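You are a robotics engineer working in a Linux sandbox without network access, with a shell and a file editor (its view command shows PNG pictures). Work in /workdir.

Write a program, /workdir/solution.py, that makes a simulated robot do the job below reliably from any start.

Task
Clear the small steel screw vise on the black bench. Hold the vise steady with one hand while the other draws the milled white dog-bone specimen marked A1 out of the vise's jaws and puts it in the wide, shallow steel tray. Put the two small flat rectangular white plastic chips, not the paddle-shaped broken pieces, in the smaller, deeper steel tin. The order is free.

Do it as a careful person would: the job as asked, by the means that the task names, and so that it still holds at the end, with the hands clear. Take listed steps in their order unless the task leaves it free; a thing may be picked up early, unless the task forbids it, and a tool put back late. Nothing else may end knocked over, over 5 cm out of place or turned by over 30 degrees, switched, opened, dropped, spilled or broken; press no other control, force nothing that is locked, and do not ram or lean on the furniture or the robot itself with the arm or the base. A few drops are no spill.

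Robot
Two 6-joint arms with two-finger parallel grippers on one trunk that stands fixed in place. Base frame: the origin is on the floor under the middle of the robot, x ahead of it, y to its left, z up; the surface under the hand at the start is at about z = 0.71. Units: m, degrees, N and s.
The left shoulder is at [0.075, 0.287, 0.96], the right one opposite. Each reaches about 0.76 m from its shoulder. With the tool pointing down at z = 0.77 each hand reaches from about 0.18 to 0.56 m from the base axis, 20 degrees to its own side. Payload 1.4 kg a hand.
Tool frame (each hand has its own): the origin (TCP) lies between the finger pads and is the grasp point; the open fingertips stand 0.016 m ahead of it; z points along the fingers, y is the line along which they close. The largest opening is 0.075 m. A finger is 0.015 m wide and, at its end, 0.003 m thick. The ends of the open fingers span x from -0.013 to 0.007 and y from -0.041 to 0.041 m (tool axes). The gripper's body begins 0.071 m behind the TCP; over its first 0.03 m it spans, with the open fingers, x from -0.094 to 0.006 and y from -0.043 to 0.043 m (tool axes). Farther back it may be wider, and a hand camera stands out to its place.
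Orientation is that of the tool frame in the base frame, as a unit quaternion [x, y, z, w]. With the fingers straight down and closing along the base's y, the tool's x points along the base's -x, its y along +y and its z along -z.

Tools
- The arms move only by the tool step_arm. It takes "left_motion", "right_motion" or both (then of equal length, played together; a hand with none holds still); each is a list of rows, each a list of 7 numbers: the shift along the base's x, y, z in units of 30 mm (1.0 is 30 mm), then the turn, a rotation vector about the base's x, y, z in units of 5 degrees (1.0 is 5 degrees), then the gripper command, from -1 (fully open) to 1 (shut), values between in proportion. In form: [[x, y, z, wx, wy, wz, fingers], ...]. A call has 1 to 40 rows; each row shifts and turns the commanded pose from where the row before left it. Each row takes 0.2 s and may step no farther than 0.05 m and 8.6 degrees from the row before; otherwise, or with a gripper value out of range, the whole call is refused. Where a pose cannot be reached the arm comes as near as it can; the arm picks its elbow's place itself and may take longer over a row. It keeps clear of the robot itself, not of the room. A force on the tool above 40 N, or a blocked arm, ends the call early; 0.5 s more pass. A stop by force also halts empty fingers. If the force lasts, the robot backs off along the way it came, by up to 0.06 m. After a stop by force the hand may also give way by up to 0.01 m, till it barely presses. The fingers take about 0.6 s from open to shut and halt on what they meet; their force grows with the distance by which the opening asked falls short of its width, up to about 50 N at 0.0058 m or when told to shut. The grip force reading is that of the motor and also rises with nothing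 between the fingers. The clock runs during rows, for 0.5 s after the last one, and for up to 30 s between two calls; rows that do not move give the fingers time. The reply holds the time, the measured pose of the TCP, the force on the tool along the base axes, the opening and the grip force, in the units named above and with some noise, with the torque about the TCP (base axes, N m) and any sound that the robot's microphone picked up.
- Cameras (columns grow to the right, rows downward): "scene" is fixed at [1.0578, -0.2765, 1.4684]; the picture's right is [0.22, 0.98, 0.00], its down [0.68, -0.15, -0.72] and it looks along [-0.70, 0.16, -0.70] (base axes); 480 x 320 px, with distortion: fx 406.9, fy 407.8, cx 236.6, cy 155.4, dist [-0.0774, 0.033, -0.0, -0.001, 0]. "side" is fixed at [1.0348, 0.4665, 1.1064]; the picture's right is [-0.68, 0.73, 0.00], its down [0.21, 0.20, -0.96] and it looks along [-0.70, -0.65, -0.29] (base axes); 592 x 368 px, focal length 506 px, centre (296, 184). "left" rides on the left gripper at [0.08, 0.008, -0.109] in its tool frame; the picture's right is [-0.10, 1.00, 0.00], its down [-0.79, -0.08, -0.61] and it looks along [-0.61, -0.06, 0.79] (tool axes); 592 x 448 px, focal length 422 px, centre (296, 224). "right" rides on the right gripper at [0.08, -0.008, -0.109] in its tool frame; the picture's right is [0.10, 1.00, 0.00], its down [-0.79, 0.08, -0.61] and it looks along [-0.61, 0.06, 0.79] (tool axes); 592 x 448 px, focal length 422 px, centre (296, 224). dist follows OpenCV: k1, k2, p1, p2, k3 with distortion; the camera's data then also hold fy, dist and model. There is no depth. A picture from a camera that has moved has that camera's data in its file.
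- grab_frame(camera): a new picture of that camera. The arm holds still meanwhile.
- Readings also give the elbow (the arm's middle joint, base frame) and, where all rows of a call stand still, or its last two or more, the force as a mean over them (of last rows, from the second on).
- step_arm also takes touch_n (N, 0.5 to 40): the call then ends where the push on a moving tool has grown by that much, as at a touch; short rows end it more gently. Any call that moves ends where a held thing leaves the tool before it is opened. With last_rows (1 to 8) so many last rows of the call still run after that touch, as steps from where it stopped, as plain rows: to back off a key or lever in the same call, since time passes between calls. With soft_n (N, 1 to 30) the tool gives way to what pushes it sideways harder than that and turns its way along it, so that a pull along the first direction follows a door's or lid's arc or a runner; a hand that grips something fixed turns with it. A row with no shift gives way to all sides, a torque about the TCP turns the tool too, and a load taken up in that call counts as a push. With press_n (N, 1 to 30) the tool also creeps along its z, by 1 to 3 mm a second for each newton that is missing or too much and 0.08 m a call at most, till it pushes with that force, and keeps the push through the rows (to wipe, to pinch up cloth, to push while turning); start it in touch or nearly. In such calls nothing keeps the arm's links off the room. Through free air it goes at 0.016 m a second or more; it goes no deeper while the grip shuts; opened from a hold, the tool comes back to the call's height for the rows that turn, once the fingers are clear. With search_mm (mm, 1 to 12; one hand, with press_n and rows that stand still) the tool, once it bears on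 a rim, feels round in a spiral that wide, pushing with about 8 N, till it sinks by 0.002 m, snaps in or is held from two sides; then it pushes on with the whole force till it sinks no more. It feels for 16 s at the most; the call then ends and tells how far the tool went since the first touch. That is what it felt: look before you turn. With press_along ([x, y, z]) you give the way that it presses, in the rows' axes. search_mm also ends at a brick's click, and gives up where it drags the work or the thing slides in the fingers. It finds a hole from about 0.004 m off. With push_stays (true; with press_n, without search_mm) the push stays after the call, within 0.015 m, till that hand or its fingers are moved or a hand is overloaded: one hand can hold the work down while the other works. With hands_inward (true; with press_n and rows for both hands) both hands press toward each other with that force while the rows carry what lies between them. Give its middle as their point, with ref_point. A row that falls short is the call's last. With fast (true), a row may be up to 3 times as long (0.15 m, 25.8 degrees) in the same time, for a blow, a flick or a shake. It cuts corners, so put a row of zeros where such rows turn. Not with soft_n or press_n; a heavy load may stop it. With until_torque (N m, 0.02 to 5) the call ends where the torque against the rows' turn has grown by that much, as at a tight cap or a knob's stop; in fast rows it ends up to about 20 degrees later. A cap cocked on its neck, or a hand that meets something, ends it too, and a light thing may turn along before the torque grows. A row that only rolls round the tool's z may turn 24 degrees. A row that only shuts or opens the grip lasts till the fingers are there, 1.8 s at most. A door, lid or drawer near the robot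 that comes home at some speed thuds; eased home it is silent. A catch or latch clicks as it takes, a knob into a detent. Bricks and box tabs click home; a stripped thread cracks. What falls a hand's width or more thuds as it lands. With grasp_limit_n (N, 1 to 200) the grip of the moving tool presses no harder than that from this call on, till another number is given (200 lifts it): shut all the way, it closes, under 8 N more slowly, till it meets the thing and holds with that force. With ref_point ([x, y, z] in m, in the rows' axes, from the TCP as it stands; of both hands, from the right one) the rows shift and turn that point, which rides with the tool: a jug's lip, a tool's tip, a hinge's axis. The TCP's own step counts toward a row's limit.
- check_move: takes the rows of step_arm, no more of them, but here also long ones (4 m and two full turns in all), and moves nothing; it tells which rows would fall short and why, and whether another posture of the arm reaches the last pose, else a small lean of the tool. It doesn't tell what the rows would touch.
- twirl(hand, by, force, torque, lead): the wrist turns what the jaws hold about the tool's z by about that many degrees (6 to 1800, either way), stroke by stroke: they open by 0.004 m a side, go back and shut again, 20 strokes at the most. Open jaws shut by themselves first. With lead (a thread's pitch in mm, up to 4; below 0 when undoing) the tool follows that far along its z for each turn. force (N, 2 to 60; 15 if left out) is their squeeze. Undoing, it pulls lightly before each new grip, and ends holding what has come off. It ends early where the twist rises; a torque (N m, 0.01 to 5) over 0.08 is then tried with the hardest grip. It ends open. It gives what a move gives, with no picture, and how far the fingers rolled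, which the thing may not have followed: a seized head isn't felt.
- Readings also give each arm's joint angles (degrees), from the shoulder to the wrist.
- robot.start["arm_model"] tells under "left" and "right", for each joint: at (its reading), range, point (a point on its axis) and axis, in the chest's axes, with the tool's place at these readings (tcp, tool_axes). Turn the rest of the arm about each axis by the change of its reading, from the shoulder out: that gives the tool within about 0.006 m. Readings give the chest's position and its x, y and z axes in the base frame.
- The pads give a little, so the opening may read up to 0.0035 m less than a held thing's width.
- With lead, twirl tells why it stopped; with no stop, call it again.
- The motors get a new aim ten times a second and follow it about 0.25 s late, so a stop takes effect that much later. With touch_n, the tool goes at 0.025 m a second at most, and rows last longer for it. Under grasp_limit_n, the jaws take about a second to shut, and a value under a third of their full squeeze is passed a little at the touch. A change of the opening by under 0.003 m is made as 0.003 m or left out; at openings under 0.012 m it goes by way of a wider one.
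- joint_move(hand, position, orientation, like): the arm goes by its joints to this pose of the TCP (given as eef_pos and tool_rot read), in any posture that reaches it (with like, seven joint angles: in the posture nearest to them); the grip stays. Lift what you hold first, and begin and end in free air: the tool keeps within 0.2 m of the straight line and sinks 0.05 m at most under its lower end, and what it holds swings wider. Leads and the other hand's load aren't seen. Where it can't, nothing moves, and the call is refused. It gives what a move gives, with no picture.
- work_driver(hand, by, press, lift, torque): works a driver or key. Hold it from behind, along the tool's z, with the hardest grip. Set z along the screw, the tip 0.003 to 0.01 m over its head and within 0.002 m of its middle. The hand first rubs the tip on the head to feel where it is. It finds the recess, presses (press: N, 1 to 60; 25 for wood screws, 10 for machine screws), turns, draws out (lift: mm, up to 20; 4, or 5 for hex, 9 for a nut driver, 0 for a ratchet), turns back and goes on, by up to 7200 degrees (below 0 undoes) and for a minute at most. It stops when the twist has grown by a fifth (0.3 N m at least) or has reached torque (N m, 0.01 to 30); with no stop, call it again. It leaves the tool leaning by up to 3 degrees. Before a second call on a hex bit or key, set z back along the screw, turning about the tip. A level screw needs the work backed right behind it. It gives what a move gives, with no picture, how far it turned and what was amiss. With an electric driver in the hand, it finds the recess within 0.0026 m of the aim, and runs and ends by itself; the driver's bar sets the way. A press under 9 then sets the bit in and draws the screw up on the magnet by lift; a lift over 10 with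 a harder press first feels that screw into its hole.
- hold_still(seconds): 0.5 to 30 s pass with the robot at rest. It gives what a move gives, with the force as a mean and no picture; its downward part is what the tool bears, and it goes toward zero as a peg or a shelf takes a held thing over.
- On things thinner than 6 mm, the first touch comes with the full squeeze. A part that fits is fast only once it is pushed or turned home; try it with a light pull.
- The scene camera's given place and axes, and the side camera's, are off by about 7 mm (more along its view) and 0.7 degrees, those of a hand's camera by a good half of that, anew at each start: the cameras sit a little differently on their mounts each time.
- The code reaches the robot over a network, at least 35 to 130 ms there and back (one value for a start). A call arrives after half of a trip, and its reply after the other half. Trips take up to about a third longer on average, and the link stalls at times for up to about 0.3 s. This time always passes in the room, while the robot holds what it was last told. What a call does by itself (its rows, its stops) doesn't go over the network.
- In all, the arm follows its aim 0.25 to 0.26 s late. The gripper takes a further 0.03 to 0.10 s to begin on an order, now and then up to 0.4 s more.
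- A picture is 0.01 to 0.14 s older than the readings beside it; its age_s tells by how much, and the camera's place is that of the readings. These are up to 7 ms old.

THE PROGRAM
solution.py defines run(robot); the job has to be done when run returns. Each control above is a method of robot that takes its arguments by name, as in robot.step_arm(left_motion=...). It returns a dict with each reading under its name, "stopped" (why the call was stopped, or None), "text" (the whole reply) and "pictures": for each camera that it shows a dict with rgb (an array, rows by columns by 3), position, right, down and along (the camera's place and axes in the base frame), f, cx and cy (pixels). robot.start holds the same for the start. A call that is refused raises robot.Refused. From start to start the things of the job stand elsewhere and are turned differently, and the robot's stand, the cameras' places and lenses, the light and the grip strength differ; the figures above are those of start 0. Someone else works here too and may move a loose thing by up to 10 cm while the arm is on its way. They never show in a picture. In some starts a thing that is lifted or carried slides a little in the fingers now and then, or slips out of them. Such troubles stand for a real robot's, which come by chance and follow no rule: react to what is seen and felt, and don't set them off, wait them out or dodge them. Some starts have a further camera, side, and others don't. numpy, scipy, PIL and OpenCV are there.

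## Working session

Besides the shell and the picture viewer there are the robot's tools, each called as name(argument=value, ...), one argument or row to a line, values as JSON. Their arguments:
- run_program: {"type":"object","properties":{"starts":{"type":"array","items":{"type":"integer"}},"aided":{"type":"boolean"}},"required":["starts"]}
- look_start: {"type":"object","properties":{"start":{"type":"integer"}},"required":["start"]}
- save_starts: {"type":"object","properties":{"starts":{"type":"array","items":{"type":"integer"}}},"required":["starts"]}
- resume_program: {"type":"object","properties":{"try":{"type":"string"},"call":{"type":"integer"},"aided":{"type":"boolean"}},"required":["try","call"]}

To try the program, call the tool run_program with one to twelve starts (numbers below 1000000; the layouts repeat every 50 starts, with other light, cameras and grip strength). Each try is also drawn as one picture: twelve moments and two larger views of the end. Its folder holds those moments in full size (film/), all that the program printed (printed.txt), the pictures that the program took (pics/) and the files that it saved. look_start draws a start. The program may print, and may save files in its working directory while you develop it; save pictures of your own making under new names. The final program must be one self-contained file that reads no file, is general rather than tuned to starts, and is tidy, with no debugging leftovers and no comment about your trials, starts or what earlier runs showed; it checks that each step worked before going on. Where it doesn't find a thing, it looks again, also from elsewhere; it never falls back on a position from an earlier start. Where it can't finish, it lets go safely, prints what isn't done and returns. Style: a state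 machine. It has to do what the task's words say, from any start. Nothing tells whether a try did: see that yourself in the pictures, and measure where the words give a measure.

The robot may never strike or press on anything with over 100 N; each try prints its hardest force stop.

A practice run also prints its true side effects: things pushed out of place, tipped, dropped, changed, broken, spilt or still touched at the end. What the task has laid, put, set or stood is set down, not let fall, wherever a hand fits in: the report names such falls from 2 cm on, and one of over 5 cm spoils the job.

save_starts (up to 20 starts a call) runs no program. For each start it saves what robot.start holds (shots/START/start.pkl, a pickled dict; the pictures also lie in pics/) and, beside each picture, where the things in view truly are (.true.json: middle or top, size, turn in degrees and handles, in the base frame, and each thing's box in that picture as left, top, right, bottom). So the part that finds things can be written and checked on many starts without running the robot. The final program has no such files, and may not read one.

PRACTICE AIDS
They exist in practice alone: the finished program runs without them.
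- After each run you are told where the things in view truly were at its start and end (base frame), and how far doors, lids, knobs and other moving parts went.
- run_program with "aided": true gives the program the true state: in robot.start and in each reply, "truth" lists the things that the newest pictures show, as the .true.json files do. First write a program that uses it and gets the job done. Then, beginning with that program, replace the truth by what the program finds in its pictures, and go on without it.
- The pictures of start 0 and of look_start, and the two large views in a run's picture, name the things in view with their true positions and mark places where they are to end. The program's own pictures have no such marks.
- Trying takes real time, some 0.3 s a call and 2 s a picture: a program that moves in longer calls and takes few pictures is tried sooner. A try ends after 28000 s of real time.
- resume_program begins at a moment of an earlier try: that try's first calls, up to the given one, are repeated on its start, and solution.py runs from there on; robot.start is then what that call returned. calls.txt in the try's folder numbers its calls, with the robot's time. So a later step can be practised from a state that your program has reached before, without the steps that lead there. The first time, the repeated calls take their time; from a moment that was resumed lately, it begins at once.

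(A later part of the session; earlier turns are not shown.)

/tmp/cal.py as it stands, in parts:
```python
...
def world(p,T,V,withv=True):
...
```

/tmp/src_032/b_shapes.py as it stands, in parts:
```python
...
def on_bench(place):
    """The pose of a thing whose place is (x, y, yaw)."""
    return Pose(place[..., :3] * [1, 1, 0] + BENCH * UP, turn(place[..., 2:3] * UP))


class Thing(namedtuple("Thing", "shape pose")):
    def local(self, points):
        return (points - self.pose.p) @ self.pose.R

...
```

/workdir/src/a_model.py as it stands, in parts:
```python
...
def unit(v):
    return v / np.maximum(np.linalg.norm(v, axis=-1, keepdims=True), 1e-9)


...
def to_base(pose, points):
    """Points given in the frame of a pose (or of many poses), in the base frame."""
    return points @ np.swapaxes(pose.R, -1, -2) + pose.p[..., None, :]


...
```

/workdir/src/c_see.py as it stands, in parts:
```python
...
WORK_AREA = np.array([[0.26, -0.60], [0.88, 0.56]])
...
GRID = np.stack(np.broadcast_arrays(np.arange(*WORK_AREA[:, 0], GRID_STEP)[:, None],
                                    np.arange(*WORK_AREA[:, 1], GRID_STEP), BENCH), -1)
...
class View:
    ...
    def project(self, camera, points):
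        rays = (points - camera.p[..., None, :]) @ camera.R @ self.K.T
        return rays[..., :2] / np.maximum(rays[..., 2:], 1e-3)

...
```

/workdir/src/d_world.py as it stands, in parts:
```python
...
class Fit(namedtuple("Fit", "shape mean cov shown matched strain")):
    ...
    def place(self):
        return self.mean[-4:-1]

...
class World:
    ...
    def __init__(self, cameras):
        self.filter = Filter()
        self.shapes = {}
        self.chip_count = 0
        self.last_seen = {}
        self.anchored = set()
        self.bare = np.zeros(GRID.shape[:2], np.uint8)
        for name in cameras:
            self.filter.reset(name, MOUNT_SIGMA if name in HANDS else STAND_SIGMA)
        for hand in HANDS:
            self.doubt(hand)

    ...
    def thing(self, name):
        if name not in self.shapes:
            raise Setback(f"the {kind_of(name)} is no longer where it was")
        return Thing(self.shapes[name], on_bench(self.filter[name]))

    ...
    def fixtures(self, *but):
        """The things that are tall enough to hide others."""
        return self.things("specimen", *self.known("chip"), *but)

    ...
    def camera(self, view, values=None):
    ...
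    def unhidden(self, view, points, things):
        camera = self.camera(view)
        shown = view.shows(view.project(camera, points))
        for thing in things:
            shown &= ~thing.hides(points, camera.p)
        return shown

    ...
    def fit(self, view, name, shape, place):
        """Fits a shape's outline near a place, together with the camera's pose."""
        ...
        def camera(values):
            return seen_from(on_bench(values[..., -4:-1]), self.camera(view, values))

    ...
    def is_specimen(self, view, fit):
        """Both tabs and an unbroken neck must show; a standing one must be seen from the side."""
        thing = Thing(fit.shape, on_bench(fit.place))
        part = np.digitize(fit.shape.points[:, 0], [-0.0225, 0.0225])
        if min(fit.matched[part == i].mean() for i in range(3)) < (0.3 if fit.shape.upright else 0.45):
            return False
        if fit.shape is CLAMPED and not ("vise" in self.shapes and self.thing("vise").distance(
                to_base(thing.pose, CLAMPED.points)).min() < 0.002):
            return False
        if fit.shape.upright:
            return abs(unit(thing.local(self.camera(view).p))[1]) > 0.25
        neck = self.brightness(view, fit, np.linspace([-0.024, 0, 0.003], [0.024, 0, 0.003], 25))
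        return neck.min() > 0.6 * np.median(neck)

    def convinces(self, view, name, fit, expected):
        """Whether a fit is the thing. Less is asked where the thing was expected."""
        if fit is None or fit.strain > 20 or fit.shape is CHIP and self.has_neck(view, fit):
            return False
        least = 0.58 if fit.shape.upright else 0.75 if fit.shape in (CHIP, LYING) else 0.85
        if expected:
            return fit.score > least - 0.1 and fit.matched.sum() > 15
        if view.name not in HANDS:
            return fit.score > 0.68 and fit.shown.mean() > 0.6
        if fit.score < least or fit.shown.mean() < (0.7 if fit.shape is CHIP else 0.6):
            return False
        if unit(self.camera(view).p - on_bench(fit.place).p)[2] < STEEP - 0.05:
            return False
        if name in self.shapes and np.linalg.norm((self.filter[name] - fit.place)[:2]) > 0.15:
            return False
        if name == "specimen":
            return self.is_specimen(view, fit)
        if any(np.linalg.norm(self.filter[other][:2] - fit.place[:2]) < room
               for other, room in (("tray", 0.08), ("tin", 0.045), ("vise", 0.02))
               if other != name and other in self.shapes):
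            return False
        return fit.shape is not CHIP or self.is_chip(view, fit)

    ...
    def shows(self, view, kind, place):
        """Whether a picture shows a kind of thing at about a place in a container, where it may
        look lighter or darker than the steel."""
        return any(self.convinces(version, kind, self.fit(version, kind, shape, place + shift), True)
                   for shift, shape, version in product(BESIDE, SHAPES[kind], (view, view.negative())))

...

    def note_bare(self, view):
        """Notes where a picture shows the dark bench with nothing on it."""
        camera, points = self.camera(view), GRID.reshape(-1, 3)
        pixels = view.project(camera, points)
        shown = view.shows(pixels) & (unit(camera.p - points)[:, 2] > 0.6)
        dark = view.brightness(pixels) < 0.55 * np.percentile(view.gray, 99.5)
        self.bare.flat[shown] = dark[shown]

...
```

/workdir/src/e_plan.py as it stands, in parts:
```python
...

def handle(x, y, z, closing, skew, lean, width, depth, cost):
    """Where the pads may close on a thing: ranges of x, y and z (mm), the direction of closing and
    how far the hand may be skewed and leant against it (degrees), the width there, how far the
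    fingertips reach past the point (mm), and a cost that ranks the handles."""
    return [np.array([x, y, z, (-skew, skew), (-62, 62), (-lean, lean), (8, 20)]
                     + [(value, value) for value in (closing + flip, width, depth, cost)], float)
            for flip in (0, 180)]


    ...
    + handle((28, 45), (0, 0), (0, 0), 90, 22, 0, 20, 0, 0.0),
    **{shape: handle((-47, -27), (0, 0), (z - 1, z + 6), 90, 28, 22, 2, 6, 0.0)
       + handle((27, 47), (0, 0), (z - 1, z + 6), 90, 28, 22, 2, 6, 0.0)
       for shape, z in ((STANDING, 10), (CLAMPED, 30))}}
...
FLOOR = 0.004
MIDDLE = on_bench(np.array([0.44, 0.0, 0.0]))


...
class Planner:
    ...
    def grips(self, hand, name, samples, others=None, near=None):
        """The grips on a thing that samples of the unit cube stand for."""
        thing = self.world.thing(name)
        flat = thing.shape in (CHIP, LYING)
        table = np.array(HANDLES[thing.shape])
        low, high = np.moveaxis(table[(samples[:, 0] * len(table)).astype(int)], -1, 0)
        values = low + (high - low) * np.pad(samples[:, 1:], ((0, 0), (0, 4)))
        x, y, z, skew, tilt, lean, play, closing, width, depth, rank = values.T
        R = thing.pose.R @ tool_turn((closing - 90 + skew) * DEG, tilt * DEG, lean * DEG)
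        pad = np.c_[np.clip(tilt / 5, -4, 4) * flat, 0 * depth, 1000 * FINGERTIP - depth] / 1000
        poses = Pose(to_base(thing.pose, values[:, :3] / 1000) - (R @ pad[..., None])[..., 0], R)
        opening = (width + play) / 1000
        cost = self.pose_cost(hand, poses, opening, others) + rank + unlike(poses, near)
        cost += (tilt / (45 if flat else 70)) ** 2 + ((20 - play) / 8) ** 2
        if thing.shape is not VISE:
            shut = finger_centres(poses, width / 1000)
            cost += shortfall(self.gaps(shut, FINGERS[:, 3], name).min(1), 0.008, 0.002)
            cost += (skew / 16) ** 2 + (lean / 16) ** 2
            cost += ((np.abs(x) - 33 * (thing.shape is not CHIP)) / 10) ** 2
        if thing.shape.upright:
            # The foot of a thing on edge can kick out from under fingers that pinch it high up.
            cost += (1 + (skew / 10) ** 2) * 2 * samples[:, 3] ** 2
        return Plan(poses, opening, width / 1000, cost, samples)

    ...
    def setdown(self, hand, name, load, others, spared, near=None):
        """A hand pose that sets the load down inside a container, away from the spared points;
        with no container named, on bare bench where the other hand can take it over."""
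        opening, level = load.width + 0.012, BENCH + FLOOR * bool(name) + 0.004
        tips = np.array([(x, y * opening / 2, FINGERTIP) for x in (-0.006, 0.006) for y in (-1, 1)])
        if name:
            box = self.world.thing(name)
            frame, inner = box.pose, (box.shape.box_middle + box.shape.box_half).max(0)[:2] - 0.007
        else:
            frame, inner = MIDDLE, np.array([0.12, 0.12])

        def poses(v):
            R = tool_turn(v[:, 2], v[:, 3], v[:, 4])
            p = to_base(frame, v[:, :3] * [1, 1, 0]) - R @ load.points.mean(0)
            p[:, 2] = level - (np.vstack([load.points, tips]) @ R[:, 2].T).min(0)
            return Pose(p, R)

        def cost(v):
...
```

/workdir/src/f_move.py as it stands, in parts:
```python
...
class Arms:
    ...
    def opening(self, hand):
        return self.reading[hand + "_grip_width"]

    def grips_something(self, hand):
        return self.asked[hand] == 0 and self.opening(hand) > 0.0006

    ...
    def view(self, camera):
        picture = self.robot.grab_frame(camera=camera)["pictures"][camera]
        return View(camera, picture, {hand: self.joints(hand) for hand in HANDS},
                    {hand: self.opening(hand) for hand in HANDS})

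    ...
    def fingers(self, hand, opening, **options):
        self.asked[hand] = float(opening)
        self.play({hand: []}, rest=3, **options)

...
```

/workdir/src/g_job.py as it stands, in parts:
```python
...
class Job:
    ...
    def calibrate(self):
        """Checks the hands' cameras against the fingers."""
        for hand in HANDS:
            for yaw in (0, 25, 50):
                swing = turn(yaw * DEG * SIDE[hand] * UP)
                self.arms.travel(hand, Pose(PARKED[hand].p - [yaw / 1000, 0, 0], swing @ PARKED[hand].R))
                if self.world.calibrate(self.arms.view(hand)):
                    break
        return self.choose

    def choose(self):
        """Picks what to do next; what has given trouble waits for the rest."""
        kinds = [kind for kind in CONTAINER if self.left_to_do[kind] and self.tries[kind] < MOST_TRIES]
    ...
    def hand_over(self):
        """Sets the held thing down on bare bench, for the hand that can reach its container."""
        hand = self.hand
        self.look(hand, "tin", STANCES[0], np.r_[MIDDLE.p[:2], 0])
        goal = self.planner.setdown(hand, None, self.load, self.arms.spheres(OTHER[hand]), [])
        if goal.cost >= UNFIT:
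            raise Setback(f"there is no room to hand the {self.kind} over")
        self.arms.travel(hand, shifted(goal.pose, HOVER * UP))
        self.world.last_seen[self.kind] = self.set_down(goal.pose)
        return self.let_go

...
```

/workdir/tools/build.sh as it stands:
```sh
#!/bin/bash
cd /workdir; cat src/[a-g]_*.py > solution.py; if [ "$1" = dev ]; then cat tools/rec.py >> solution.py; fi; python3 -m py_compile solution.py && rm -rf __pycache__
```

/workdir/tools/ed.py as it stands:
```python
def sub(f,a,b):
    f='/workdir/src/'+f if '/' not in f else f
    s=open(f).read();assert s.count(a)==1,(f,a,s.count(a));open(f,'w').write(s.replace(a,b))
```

```bash
cd /workdir; cp -r src /tmp/src_038; python3 - <<'E'
exec(open('/workdir/tools/ed.py').read())
sub('d_world.py','''        self.bare = np.zeros(GRID.shape[:2], np.uint8)
''','''        self.bare = np.zeros(GRID.shape[:2], np.uint8)
        self.front = WORK_AREA[0, 0]
''')
sub('d_world.py','''        if fit.shape.upright:
            return abs(unit(thing.local(self.camera(view).p))[1]) > 0.25
        neck = self.brightness(view, fit, np.linspace([-0.024, 0, 0.003], [0.024, 0, 0.003], 25))
        return neck.min() > 0.6 * np.median(neck)
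''','''        if not fit.shape.upright:
            neck = self.brightness(view, fit, np.linspace([-0.024, 0, 0.003], [0.024, 0, 0.003], 25))
            return neck.min() > 0.6 * np.median(neck)
        spine = fit.shape.box_middle + np.linspace([-0.045, 0, 0], [0.045, 0, 0], 46)
        shown = self.unhidden(view, to_base(thing.pose, spine), self.fixtures())
        face = self.brightness(view, fit, spine)[shown]
        return (shown.any() and np.percentile(face, 20) > 0.74 * np.median(face)
                and abs(unit(thing.local(self.camera(view).p))[1]) > 0.25)
''')
sub('d_world.py','''        if name == "specimen":
            return self.is_specimen(view, fit)
''','''        if name == "specimen":
            return self.may_be_there(fit) and self.is_specimen(view, fit)
''')
sub('d_world.py','''    def convinces(self''','''    def may_be_there(self, fit):
        """The specimen is on the bench, and on edge only near the vise or its last known place."""
        places = [self.last_seen[kind] for kind in ("vise", "specimen") if kind in self.last_seen]
        near = any(np.linalg.norm((fit.place - place)[:2]) < 0.22 for place in places)
        return fit.place[0] > self.front - 0.01 and (near or not fit.shape.upright)

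    def convinces(self''')
sub('d_world.py','''    def note_bare(self, view):''','''    def note_front(self, view):
        """Notes the bench's front edge, which a camera beyond it sees against the lighter floor."""
        strip = GRID[GRID[:, 0, 0] < 0.52]
        brightness = view.brightness(view.project(view.given, strip.reshape(-1, 3)))
        profile = np.median(brightness.reshape(strip.shape[:2]), 1)
        self.front = strip[np.argmax(profile[:-2] - profile[2:]) + 1, 0, 0]

    def note_bare(self, view):''')
sub('d_world.py','''        shown = view.shows(pixels) & (unit(camera.p - points)[:, 2] > 0.6)
''','''        shown = view.shows(pixels) & (unit(camera.p - points)[:, 2] > 0.6) & (points[:, 0] > self.front + 0.02)
''')
sub('g_job.py','''        """Checks the hands' cameras against the fingers."""''','''        """Checks the hands' cameras against the fingers, and finds where the bench begins."""''')
sub('g_job.py','''                    break
        return self.choose

    def choose''','''                    break
        self.world.note_front(self.arms.view("scene"))
        return self.choose

    def choose''')
sub('f_move.py','''        return self.asked[hand] == 0 and self.opening(hand) > 0.0006''','''        return self.asked[hand] == 0 and self.opening(hand) > 0.0006 and self.reading[hand + "_gripper_force"] > 5''')
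sub('f_move.py','''        return self.asked[hand] == 0 and self.opening(hand) > 0.0006 and self.reading[hand + "_gripper_force"] > 5''','''        squeezes = self.reading[hand + "_gripper_force"] > 5
        return self.asked[hand] == 0 and self.opening(hand) > 0.0006 and squeezes''')
sub('e_plan.py','''def handle(x, y, z, closing, skew, lean, width, depth, cost):''','''def handle(x, y, z, closing, skew, lean, width, depth, cost, play=20):''')
sub('e_plan.py','''fingertips reach past the point (mm), and a cost that ranks the handles."""
    return [np.array([x, y, z, (-skew, skew), (-62, 62), (-lean, lean), (8, 20)]''','''fingertips reach past the point (mm), a cost that ranks the handles, and by how much the open
    fingers should clear the width (mm)."""
    return [np.array([x, y, z, (-skew, skew), (-62, 62), (-lean, lean), (8, play)]''')
sub('e_plan.py','''90, 28, 22, 2, 6, 0.0)
       + handle((27, 47), (0, 0), (z - 1, z + 6), 90, 28, 22, 2, 6, 0.0)''','''90, 28, 22, 2, 6, 0.0, 25)
       + handle((27, 47), (0, 0), (z - 1, z + 6), 90, 28, 22, 2, 6, 0.0, 25)''')
sub('e_plan.py','''((20 - play) / 8) ** 2''','''(1.5 - 1.5 * samples[:, 7]) ** 2''')
sub('e_plan.py','''MIDDLE = on_bench(np.array([0.44, 0.0, 0.0]))
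''','')
sub('e_plan.py','''            frame, inner = MIDDLE, np.array([0.12, 0.12])''','''            frame, inner = on_bench(self.world.middle()), np.array([0.1, 0.16])''')
sub('d_world.py','''    def note_bare(self, view):''','''    def middle(self):
        """A place on the bench between the two arms."""
        return np.array([self.front + 0.12, 0.0, 0.0])

    def note_bare(self, view):''')
sub('g_job.py','''np.r_[MIDDLE.p[:2], 0]''','''self.world.middle()''')
E
grep -n "MIDDLE" src/*.py; awk 'length>112' src/*.py; cat tools/plantest.py | head -30
```

```text
exec(open('/workdir/tools/dev.py').read())
cv2.setNumThreads(1);from tr import truth
def world_of(s):
    w=World(['left','right']);n=0
    seen=[]
    for k,p in tplaces(truth(s)):
        if any(k==kk and np.linalg.norm(p[:2]-pp[:2])<.01 for kk,pp in seen):continue
        seen.append((k,p));name=k
        if k=='chip':n+=1;name=f'chip {n}'
        w.shapes[name]=SHAPES[k][0] if not(k=='specimen' and s==5) else LYING
        w.filter.reset(name,[1e-3]*3,p)
    return w
def desc(g):
    if g is None:return 'NONE'
    R=g.pose.R;a=Rotation.from_matrix(R@np.diag([-1.,1,-1])).as_euler('ZXY')/DEG
    return f'c{g.cost:.1f} w{g.width*1e3:.0f} y{a[0]:.0f} l{a[1]:.0f} t{-a[2]:.0f}'
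if __name__=='__main__':
  for s in map(int,sys.argv[1:]):
    w=world_of(s);P=Planner(w);t0=time.time();out=f'{s} V{w.filter["vise"][:2]}'
    P.crowded_from=w.filter['vise'][0]+.1
    for hand in('right','left'):
        h=P.hold(OTHER[hand]);o=arm_spheres(OTHER[hand],h.pose,h.opening);d=P.grip(hand,'specimen',o);a,r=arm_spheres(hand,d.pose,d.opening)
        ap=min((np.linalg.norm(a[:,None]+l*UP-o[0],axis=2)-r-r[:,None]).min() for l in(0,.04,.09))
        out+=f' | {hand[0]} '+desc(d)+f' sp{inverse(hand,d.pose)[1]*1e3:.0f} hold '+desc(h)+f' ap{ap*1e3:.0f}'
        if d.cost<UNFIT:break
    print(out,round(time.time()-t0,1),flush=True);continue
    w.forget('specimen')
    for n in w.chips():
        g=P.grip('left',n);out+=f' | {n} '+desc(g)
        if g:
```

```bash
cd /workdir; tools/build.sh dev; python3 -c "import ast;ast.parse(open('solution.py').read())"
```

```text
(no output)
```

run_program(
  starts=[173,127,223,224,205,177],
  aided=true,
)

```text
start 173: the program ran to its end; ended at 532 s after 285 calls; force stops 0; side effects: none; picture: runs/039_start173/film.png
truly, at the start (base frame, m): lower grip middle [0.607, 0.047, 0.732], turned -90.0 degrees; dog-bone specimen middle [0.694, 0.049, 0.721], turned -94.0 degrees; steel sample tray middle [0.551, -0.305, 0.727], turned 125.0 degrees; plastic offcut middle [0.463, 0.113, 0.712], turned -40.0 degrees; scrap tin middle [0.474, 0.306, 0.735], turned -171.0 degrees; plastic offcut middle [0.523, 0.127, 0.712], turned 149.0 degrees; lower grip clamp screw middle [0.629, 0.127, 0.74], turned to 480.0 degrees (shut 0.0, open 1320.0); lower grip jaw middle [0.63, 0.062, 0.739], slid to 0.002 (shut 0.0, open 0.006); green buffer plunger middle [0.73, 0.187, 0.764], slid to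 -0.0 (shut 0.0, open 0.019); red buffer plunger middle [0.738, 0.3, 0.764], slid to -0.0 (shut 0.0, open 0.019); spring buffer middle [0.73, 0.187, 0.73], turned -68.0 degrees; blue buffer plunger middle [0.758, 0.247, 0.764], slid to -0.0 (shut 0.0, open 0.019); spring buffer middle [0.738, 0.3, 0.73], turned -104.0 degrees; spent specimen piece middle [0.715, 0.125, 0.711], turned 180.0 degrees
truly, at the end (base frame, m): lower grip middle [0.607, 0.048, 0.732], turned -90.0 degrees; dog-bone specimen middle [0.572, -0.3, 0.724], turned 80.0 degrees; steel sample tray middle [0.551, -0.305, 0.727], turned 125.0 degrees; plastic offcut middle [0.47, 0.305, 0.716], turned -70.0 degrees; scrap tin middle [0.474, 0.306, 0.735], turned -171.0 degrees; plastic offcut middle [0.497, 0.309, 0.716], turned 103.0 degrees
truly, parts that move: lower grip clamp screw turns from 0 (shut) to 1320 (open) degrees: 480 at the start, 480 to 480.2 on the way, 480.2 at the end; lower grip jaw slides from 0 (shut) to 6 (open) mm: 2 at the start, 2 to 2 on the way, 2 at the end; green buffer plunger slides from 0 (shut) to 19 (open) mm: -0 at the start, -0 to -0 on the way, -0 at the end; red buffer plunger slides from 0 (shut) to 19 (open) mm: -0 at the start, -0 to -0 on the way, -0 at the end; blue buffer plunger slides from 0 (shut) to 19 (open) mm: -0 at the start, -0 to -0 on the way, -0 at the end; first strip end turns from 0 (shut) to 90 (open) degrees: 0 at the start, 0 to 0 on the way, 0 at the end; second strip end turns from 0 (shut) to 90 (open) degrees: 0 at the start, 0 to 0 on the way, 0 at the end; stirrer plate heat dial turns from 270 (shut) to 0 (open) degrees: 270 at the start, 270 to 270 on the way, 270 at the end
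Setback: the left hand did not get down to its place.

start 127: the program ran to its end; ended at 345 s after 196 calls; force stops 0; side effects: none; picture: runs/039_start127/film.png
truly, at the start (base frame, m): lower grip middle [0.557, -0.003, 0.732], turned -90.0 degrees; dog-bone specimen middle [0.644, -0.001, 0.721], turned -94.0 degrees; steel sample tray middle [0.528, -0.325, 0.727], turned -93.0 degrees; plastic offcut middle [0.45, 0.109, 0.712], turned 140.0 degrees; scrap tin middle [0.504, 0.181, 0.735], turned -175.0 degrees; plastic offcut middle [0.548, 0.102, 0.712], turned 154.0 degrees; lower grip clamp screw middle [0.579, 0.077, 0.74], turned to 480.0 degrees (shut 0.0, open 1320.0); lower grip jaw middle [0.58, 0.012, 0.739], slid to 0.002 (shut 0.0, open 0.006); green buffer plunger middle [0.68, 0.137, 0.764], slid to -0.0 (shut 0.0, open 0.019); red buffer plunger middle [0.688, 0.25, 0.764], slid to -0.0 (shut 0.0, open 0.019); blue buffer plunger middle [0.708, 0.197, 0.764], slid to -0.0 (shut 0.0, open 0.019); spring buffer middle [0.68, 0.137, 0.73], turned -68.0 degrees; spring buffer middle [0.688, 0.25, 0.73], turned -104.0 degrees; spring buffer middle [0.708, 0.197, 0.73], turned -81.0 degrees; spent specimen piece middle [0.665, 0.075, 0.711], turned 180.0 degrees; spent specimen piece middle [0.7, 0.085, 0.711], turned 5.0 degrees
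truly, at the end (base frame, m): lower grip middle [0.557, -0.005, 0.732], turned -92.0 degrees; dog-bone specimen middle [0.509, -0.324, 0.724], turned -135.0 degrees; steel sample tray middle [0.528, -0.325, 0.727], turned -93.0 degrees; plastic offcut middle [0.498, 0.186, 0.716], turned -166.0 degrees; scrap tin middle [0.504, 0.181, 0.735], turned -175.0 degrees; plastic offcut middle [0.527, 0.183, 0.716], turned 98.0 degrees
truly, parts that move: lower grip clamp screw turns from 0 (shut) to 1320 (open) degrees: 480 at the start, 479.9 to 480 on the way, 479.9 at the end; lower grip jaw slides from 0 (shut) to 6 (open) mm: 2 at the start, 2 to 2 on the way, 2 at the end; green buffer plunger slides from 0 (shut) to 19 (open) mm: -0 at the start, -0 to -0 on the way, -0 at the end; red buffer plunger slides from 0 (shut) to 19 (open) mm: -0 at the start, -0 to -0 on the way, -0 at the end; blue buffer plunger slides from 0 (shut) to 19 (open) mm: -0 at the start, -0 to -0 on the way, -0 at the end; small spanner jaw slides from 0 (shut) to 12 (open) mm: -0 at the start, -0 to -0 on the way, -0 at the end; first strip end turns from 0 (shut) to 90 (open) degrees: 0 at the start, 0 to 0 on the way, 0 at the end; second strip end turns from 0 (shut) to 90 (open) degrees: 0 at the start, 0 to 0 on the way, 0 at the end

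start 223: the program ran to its end; ended at 411 s after 223 calls; force stops 0; side effects: none; picture: runs/039_start223/film.png
truly, at the start (base frame, m): lower grip middle [0.607, 0.047, 0.732], turned -90.0 degrees; dog-bone specimen middle [0.694, 0.049, 0.721], turned -94.0 degrees; steel sample tray middle [0.551, -0.305, 0.727], turned 125.0 degrees; plastic offcut middle [0.463, 0.113, 0.712], turned -40.0 degrees; scrap tin middle [0.474, 0.306, 0.735], turned -171.0 degrees; plastic offcut middle [0.523, 0.127, 0.712], turned 149.0 degrees; lower grip clamp screw middle [0.629, 0.127, 0.74], turned to 480.0 degrees (shut 0.0, open 1320.0); lower grip jaw middle [0.63, 0.062, 0.739], slid to 0.002 (shut 0.0, open 0.006); green buffer plunger middle [0.73, 0.187, 0.764], slid to -0.0 (shut 0.0, open 0.019); spent specimen piece middle [0.715, 0.125, 0.711], turned 180.0 degrees; spring buffer middle [0.73, 0.187, 0.73], turned -68.0 degrees; red buffer plunger middle [0.738, 0.3, 0.764], slid to -0.0 (shut 0.0, open 0.019); blue buffer plunger middle [0.758, 0.247, 0.764], slid to -0.0 (shut 0.0, open 0.019); aluminium strip middle [0.72, 0.054, 0.711], turned -90.0 degrees
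truly, at the end (base frame, m): lower grip middle [0.607, 0.047, 0.732], turned -88.0 degrees; dog-bone specimen middle [0.55, -0.316, 0.724], turned 24.0 degrees; steel sample tray middle [0.551, -0.305, 0.727], turned 125.0 degrees; plastic offcut middle [0.484, 0.305, 0.716], turned -75.0 degrees; scrap tin middle [0.474, 0.306, 0.735], turned -171.0 degrees; plastic offcut middle [0.452, 0.303, 0.716], turned 108.0 degrees
truly, parts that move: lower grip clamp screw turns from 0 (shut) to 1320 (open) degrees: 480 at the start, 480 to 480.1 on the way, 480.1 at the end; lower grip jaw slides from 0 (shut) to 6 (open) mm: 2 at the start, 2 to 2 on the way, 2 at the end; green buffer plunger slides from 0 (shut) to 19 (open) mm: -0 at the start, -0 to -0 on the way, -0 at the end; red buffer plunger slides from 0 (shut) to 19 (open) mm: -0 at the start, -0 to -0 on the way, -0 at the end; blue buffer plunger slides from 0 (shut) to 19 (open) mm: -0 at the start, -0 to -0 on the way, -0 at the end; first strip end turns from 0 (shut) to 90 (open) degrees: 0 at the start, 0 to 0 on the way, 0 at the end; second strip end turns from 0 (shut) to 90 (open) degrees: 0 at the start, 0 to 0 on the way, 0 at the end; third bench drawer slides from 0 (shut) to 370 (open) mm: 0 at the start, 0 to 0 on the way, 0 at the end

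start 224: the program ran to its end; ended at 383 s after 202 calls; force stops 0; side effects: none; picture: runs/039_start224/film.png
truly, at the start (base frame, m): lower grip middle [0.607, -0.053, 0.732], turned -90.0 degrees; dog-bone specimen middle [0.694, -0.051, 0.721], turned -94.0 degrees; steel sample tray middle [0.518, -0.394, 0.727], turned -52.0 degrees; plastic offcut middle [0.497, 0.042, 0.712], turned -144.0 degrees; scrap tin middle [0.618, 0.323, 0.735], turned -56.0 degrees; plastic offcut middle [0.549, 0.16, 0.712], turned -116.0 degrees; lower grip jaw middle [0.63, -0.038, 0.739], slid to 0.002 (shut 0.0, open 0.006); lower grip clamp screw middle [0.629, 0.027, 0.74], turned to 480.0 degrees (shut 0.0, open 1320.0)
truly, at the end (base frame, m): lower grip middle [0.605, -0.055, 0.732], turned -91.0 degrees; dog-bone specimen middle [0.496, -0.391, 0.724], turned -101.0 degrees; steel sample tray middle [0.518, -0.394, 0.727], turned -52.0 degrees; plastic offcut middle [0.631, 0.306, 0.716], turned -144.0 degrees; scrap tin middle [0.618, 0.323, 0.735], turned -56.0 degrees; plastic offcut middle [0.616, 0.323, 0.716], turned 42.0 degrees
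truly, parts that move: lower grip jaw slides from 0 (shut) to 6 (open) mm: 2 at the start, 2 to 2 on the way, 2 at the end; lower grip clamp screw turns from 0 (shut) to 1320 (open) degrees: 480 at the start, 479.7 to 480 on the way, 480 at the end; green buffer plunger slides from 0 (shut) to 19 (open) mm: -0 at the start, -0 to -0 on the way, -0 at the end; first strip end turns from 0 (shut) to 90 (open) degrees: 0 at the start, 0 to 0 on the way, 0 at the end; second strip end turns from 0 (shut) to 90 (open) degrees: 0 at the start, 0 to 0 on the way, 0 at the end; blue buffer plunger slides from 0 (shut) to 19 (open) mm: -0 at the start, -0 to -0 on the way, -0 at the end; red buffer plunger slides from 0 (shut) to 19 (open) mm: -0 at the start, -0 to -0 on the way, -0 at the end; enter key slides from 0 (shut) to 1 (open) mm: -0 at the start, -0 to -0 on the way, -0 at the end

start 205: the program ran to its end; ended at 1212 s after 636 calls; force stops 1, the hardest at 40 N; side effects: none; picture: runs/039_start205/film.png
truly, at the start (base frame, m): lower grip middle [0.607, -0.003, 0.732], turned -90.0 degrees; dog-bone specimen middle [0.695, 0.009, 0.713], turned 178.0 degrees; steel sample tray middle [0.504, -0.206, 0.727], turned -52.0 degrees; plastic offcut middle [0.534, 0.06, 0.712], turned 8.0 degrees; scrap tin middle [0.586, 0.215, 0.735], turned 97.0 degrees; plastic offcut middle [0.692, -0.015, 0.712], turned 7.0 degrees; lower grip jaw middle [0.63, 0.012, 0.739], slid to 0.002 (shut 0.0, open 0.006); lower grip clamp screw middle [0.629, 0.077, 0.74], turned to 480.0 degrees (shut 0.0, open 1320.0)
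truly, at the end (base frame, m): lower grip middle [0.599, -0.018, 0.732], turned -90.0 degrees; dog-bone specimen middle [0.496, -0.191, 0.715], turned 83.0 degrees; steel sample tray middle [0.504, -0.206, 0.727], turned -52.0 degrees; plastic offcut middle [0.587, 0.212, 0.716], turned -3.0 degrees; scrap tin middle [0.586, 0.215, 0.735], turned 97.0 degrees; plastic offcut middle [0.662, -0.021, 0.719], turned -75.0 degrees
truly, parts that move: lower grip jaw slides from 0 (shut) to 6 (open) mm: 2 at the start, 2 to 2 on the way, 2 at the end; lower grip clamp screw turns from 0 (shut) to 1320 (open) degrees: 480 at the start, 479.9 to 481.3 on the way, 479.9 at the end; green buffer plunger slides from 0 (shut) to 19 (open) mm: -0 at the start, -0 to -0 on the way, -0 at the end; first strip end turns from 0 (shut) to 90 (open) degrees: -0 at the start, -0 to -0 on the way, 0 at the end; second strip end turns from 0 (shut) to 90 (open) degrees: 0 at the start, 0 to 0 on the way, 0 at the end; blue buffer plunger slides from 0 (shut) to 19 (open) mm: -0 at the start, -0 to -0 on the way, -0 at the end; red buffer plunger slides from 0 (shut) to 19 (open) mm: -0 at the start, -0 to -0 on the way, -0 at the end; third strip end turns from 0 (shut) to 90 (open) degrees: 0 at the start, 0 to 0 on the way, 0 at the end
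Setback: a move was stopped in row 5 (left hand): the force on the tool passed its limit at 40 N (the readings are from after the stop); the commanded pose is now the measured one.
Setback: the left hand has no way to the chip.
Setback: no chip was found.
Not done: 1 chip still to be put in the tin.

start 177: the program ran to its end; ended at 356 s after 195 calls; force stops 0; side effects: none; picture: runs/039_start177/film.png
truly, at the start (base frame, m): lower grip middle [0.557, -0.003, 0.732], turned -90.0 degrees; dog-bone specimen middle [0.644, -0.001, 0.721], turned -94.0 degrees; steel sample tray middle [0.528, -0.325, 0.727], turned -93.0 degrees; plastic offcut middle [0.45, 0.109, 0.712], turned 140.0 degrees; scrap tin middle [0.504, 0.181, 0.735], turned -175.0 degrees; plastic offcut middle [0.548, 0.102, 0.712], turned 154.0 degrees; lower grip clamp screw middle [0.579, 0.077, 0.74], turned to 480.0 degrees (shut 0.0, open 1320.0); lower grip jaw middle [0.58, 0.012, 0.739], slid to 0.002 (shut 0.0, open 0.006); green buffer plunger middle [0.68, 0.137, 0.764], slid to -0.0 (shut 0.0, open 0.019); red buffer plunger middle [0.688, 0.25, 0.764], slid to -0.0 (shut 0.0, open 0.019); spring buffer middle [0.68, 0.137, 0.73], turned -68.0 degrees; blue buffer plunger middle [0.708, 0.197, 0.764], slid to -0.0 (shut 0.0, open 0.019); spring buffer middle [0.688, 0.25, 0.73], turned -104.0 degrees; spent specimen piece middle [0.665, 0.075, 0.711], turned 180.0 degrees; spring buffer middle [0.708, 0.197, 0.73], turned -81.0 degrees; spent specimen piece middle [0.7, 0.085, 0.711], turned 5.0 degrees
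truly, at the end (base frame, m): lower grip middle [0.558, -0.004, 0.732], turned -87.0 degrees; dog-bone specimen middle [0.503, -0.327, 0.715], turned 176.0 degrees; steel sample tray middle [0.528, -0.325, 0.727], turned -93.0 degrees; plastic offcut middle [0.586, 0.186, 0.716], turned -167.0 degrees; scrap tin middle [0.589, 0.185, 0.735], turned -175.0 degrees; plastic offcut middle [0.613, 0.181, 0.716], turned 107.0 degrees
truly, parts that move: lower grip clamp screw turns from 0 (shut) to 1320 (open) degrees: 480 at the start, 480 to 480.5 on the way, 480.5 at the end; lower grip jaw slides from 0 (shut) to 6 (open) mm: 2 at the start, 2 to 2 on the way, 2 at the end; green buffer plunger slides from 0 (shut) to 19 (open) mm: -0 at the start, -0 to -0 on the way, -0 at the end; red buffer plunger slides from 0 (shut) to 19 (open) mm: -0 at the start, -0 to -0 on the way, -0 at the end; blue buffer plunger slides from 0 (shut) to 19 (open) mm: -0 at the start, -0 to -0 on the way, -0 at the end; small spanner jaw slides from 0 (shut) to 12 (open) mm: -0 at the start, -0 to -0 on the way, -0 at the end; first strip end turns from 0 (shut) to 90 (open) degrees: 0 at the start, 0 to 0 on the way, 0 at the end; second strip end turns from 0 (shut) to 90 (open) degrees: 0 at the start, 0 to 0 on the way, 0 at the end
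```

```bash
cd /workdir; python3 tools/sum.py 039_start205 | cut -c1-420; python3 tools/sum.py 039_start173 | cut -c1-300 | sed -n 2,7p
```

```text
039_start205 p4Lvs p5Lvs p6Lvs p7Lvs p9Lv6nc p10Lvnc p11Ln p12Lvsn p13Rv16s16n17c15 p14Rvsnc p15Rv4sn p17Rs8n9c7t p18Rs5n5c4t p19Rvsnct p20Rvst4 
  slide_vise Nonel#40 p21Ls5 p22Lvst (575 25 38.9 y1 l-10 t26) s1.3/1.2/1.3 w26 o46 c0.3 sp29 d(1 0 -2) w27.5 g16 p23Rs5n6c4v 
  hold_vise specl#69 p24Rscv (524 3 37.3 y1 l19 t40) s1.2/1.1/1.1 w26 o46 c5.9 sp120 d(2 0 0) w26.2 g17 
  take specl#81 p25Ls (672 42 14.0 y-18 l0 t46) s1.4/1.3/1.2 w20 o40 c5.6 sp12 d(4 -3 -1) w19.0 g17 put specl#100 p26Lt6 p27Lt 
  take chipl#129 p28Ln8c6v6 (527 83 16.3 y10 l0 t23) s1.2/1.1/1.0 w18 o37 c0.5 sp64 d(5 -2 -1) w17.3 g17 put chipl#149 p29Ln6 p30Lnv p31Lntvc 
  slide_vise chipl#175 p32Lvc (527 6 39.4 y2 l-12 t16) s1.1/1.1/1.1 w26 o46 c0.2 sp30 d(0 -1 -1) w27.2 g18 p33Ltv 
  drag chipl#199 p34Lc4 p35Lc 
  drag chipl#221 p36Lc5 p37Lc 
  drag chipl#243 p38Lc4 p39Lc 
  take chipl#265 p40L !!a move was stopped in row 5 (left hand): the force on the tool passed its limit at 40 N (the readings are from!! 
  take chipl#276 p41Lc4 !!the left hand has no way to the chip!! 
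  drag chipl#283 p42Lc5 p43Lt p44Ln p45Ltv23 p46Lv p47Lt4v p48Ln p49Lnv4 p50Rt p51Rntv p52Lt4v4 p53Ln p54Lv p55L p56Lt4v p57Ln p58Lnv p59Rtv p60Rntv p61Lv p62Ln p63Lnv p64Lt4v4 p65Ltv p66Lv p67Lntv p68Rt4 p69Rtv p70Lt5v4 p71Ln p72L p73Ln5v6 p74Rtv p75Rt p76Rt p77Ln4 p78Ln4 p79Rtv p80Ln p81R p82L p83Rt p84R p85Ln p86Rt4v5 p87Rtv p88Rt p89Ln p90Ln p91Rtv p92Ln p93Rt p94Ln p95Rt p96Rt4 p97Ln4v4 p98Rt4v4 p99Rt p100Rt p10
  check_vise chipl#610 p109Lt7v6 
  slide_vise chipl#613 p110Ltv (456 49 38.9 y-8 l-11 t25) s1.2/1.2/0.9 w26 o46 c0.3 sp142 d(0 -1 -0) w27.2 g17 
  check_vise chipl#633 p111Lt4v 
  finish chipl#635
  hold_vise specl#54 p27Rv7s5 (577 48 36.2 y2 l34 t42) s1.3/1.2/1.2 w26 o45 c17.8 sp80 d(3 0 2) w27.2 g16 
  take specl#66 p28Lv5s8 !!the left hand did not get down to its place!! p29Lvt4 p30Lvc p31Lvts p32Lv8c7n8c6 p33Ln4 p34Lvcns 
  hold_vise specl#100 p35Rv (574 49 36.9 y-1 l29 t38) s1.3/1.2/1.1 w26 o46 c10.7 sp67 d(-1 0 0) w26.7 g17 
  take specl#112 p36Lv4s5 (689 55 17.7 y-20 l-14 t48) s1.3/1.3/1.2 w2 o27 c8.8 sp8 d(2 0 0) w1.5 g20 put specl#134 
  hand_over specl#140 p37Lv4t5 p38Rv4cts 
  take specr#164 p39Rvs4 (482 -128 19.0 y93 l-0 t-4) s1.2/1.1/1.1 w2 o27 c0.2 sp58 d(-1 0 1) w1.5 g20 put specr#179 p40Rt6 p41Rvt 
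```

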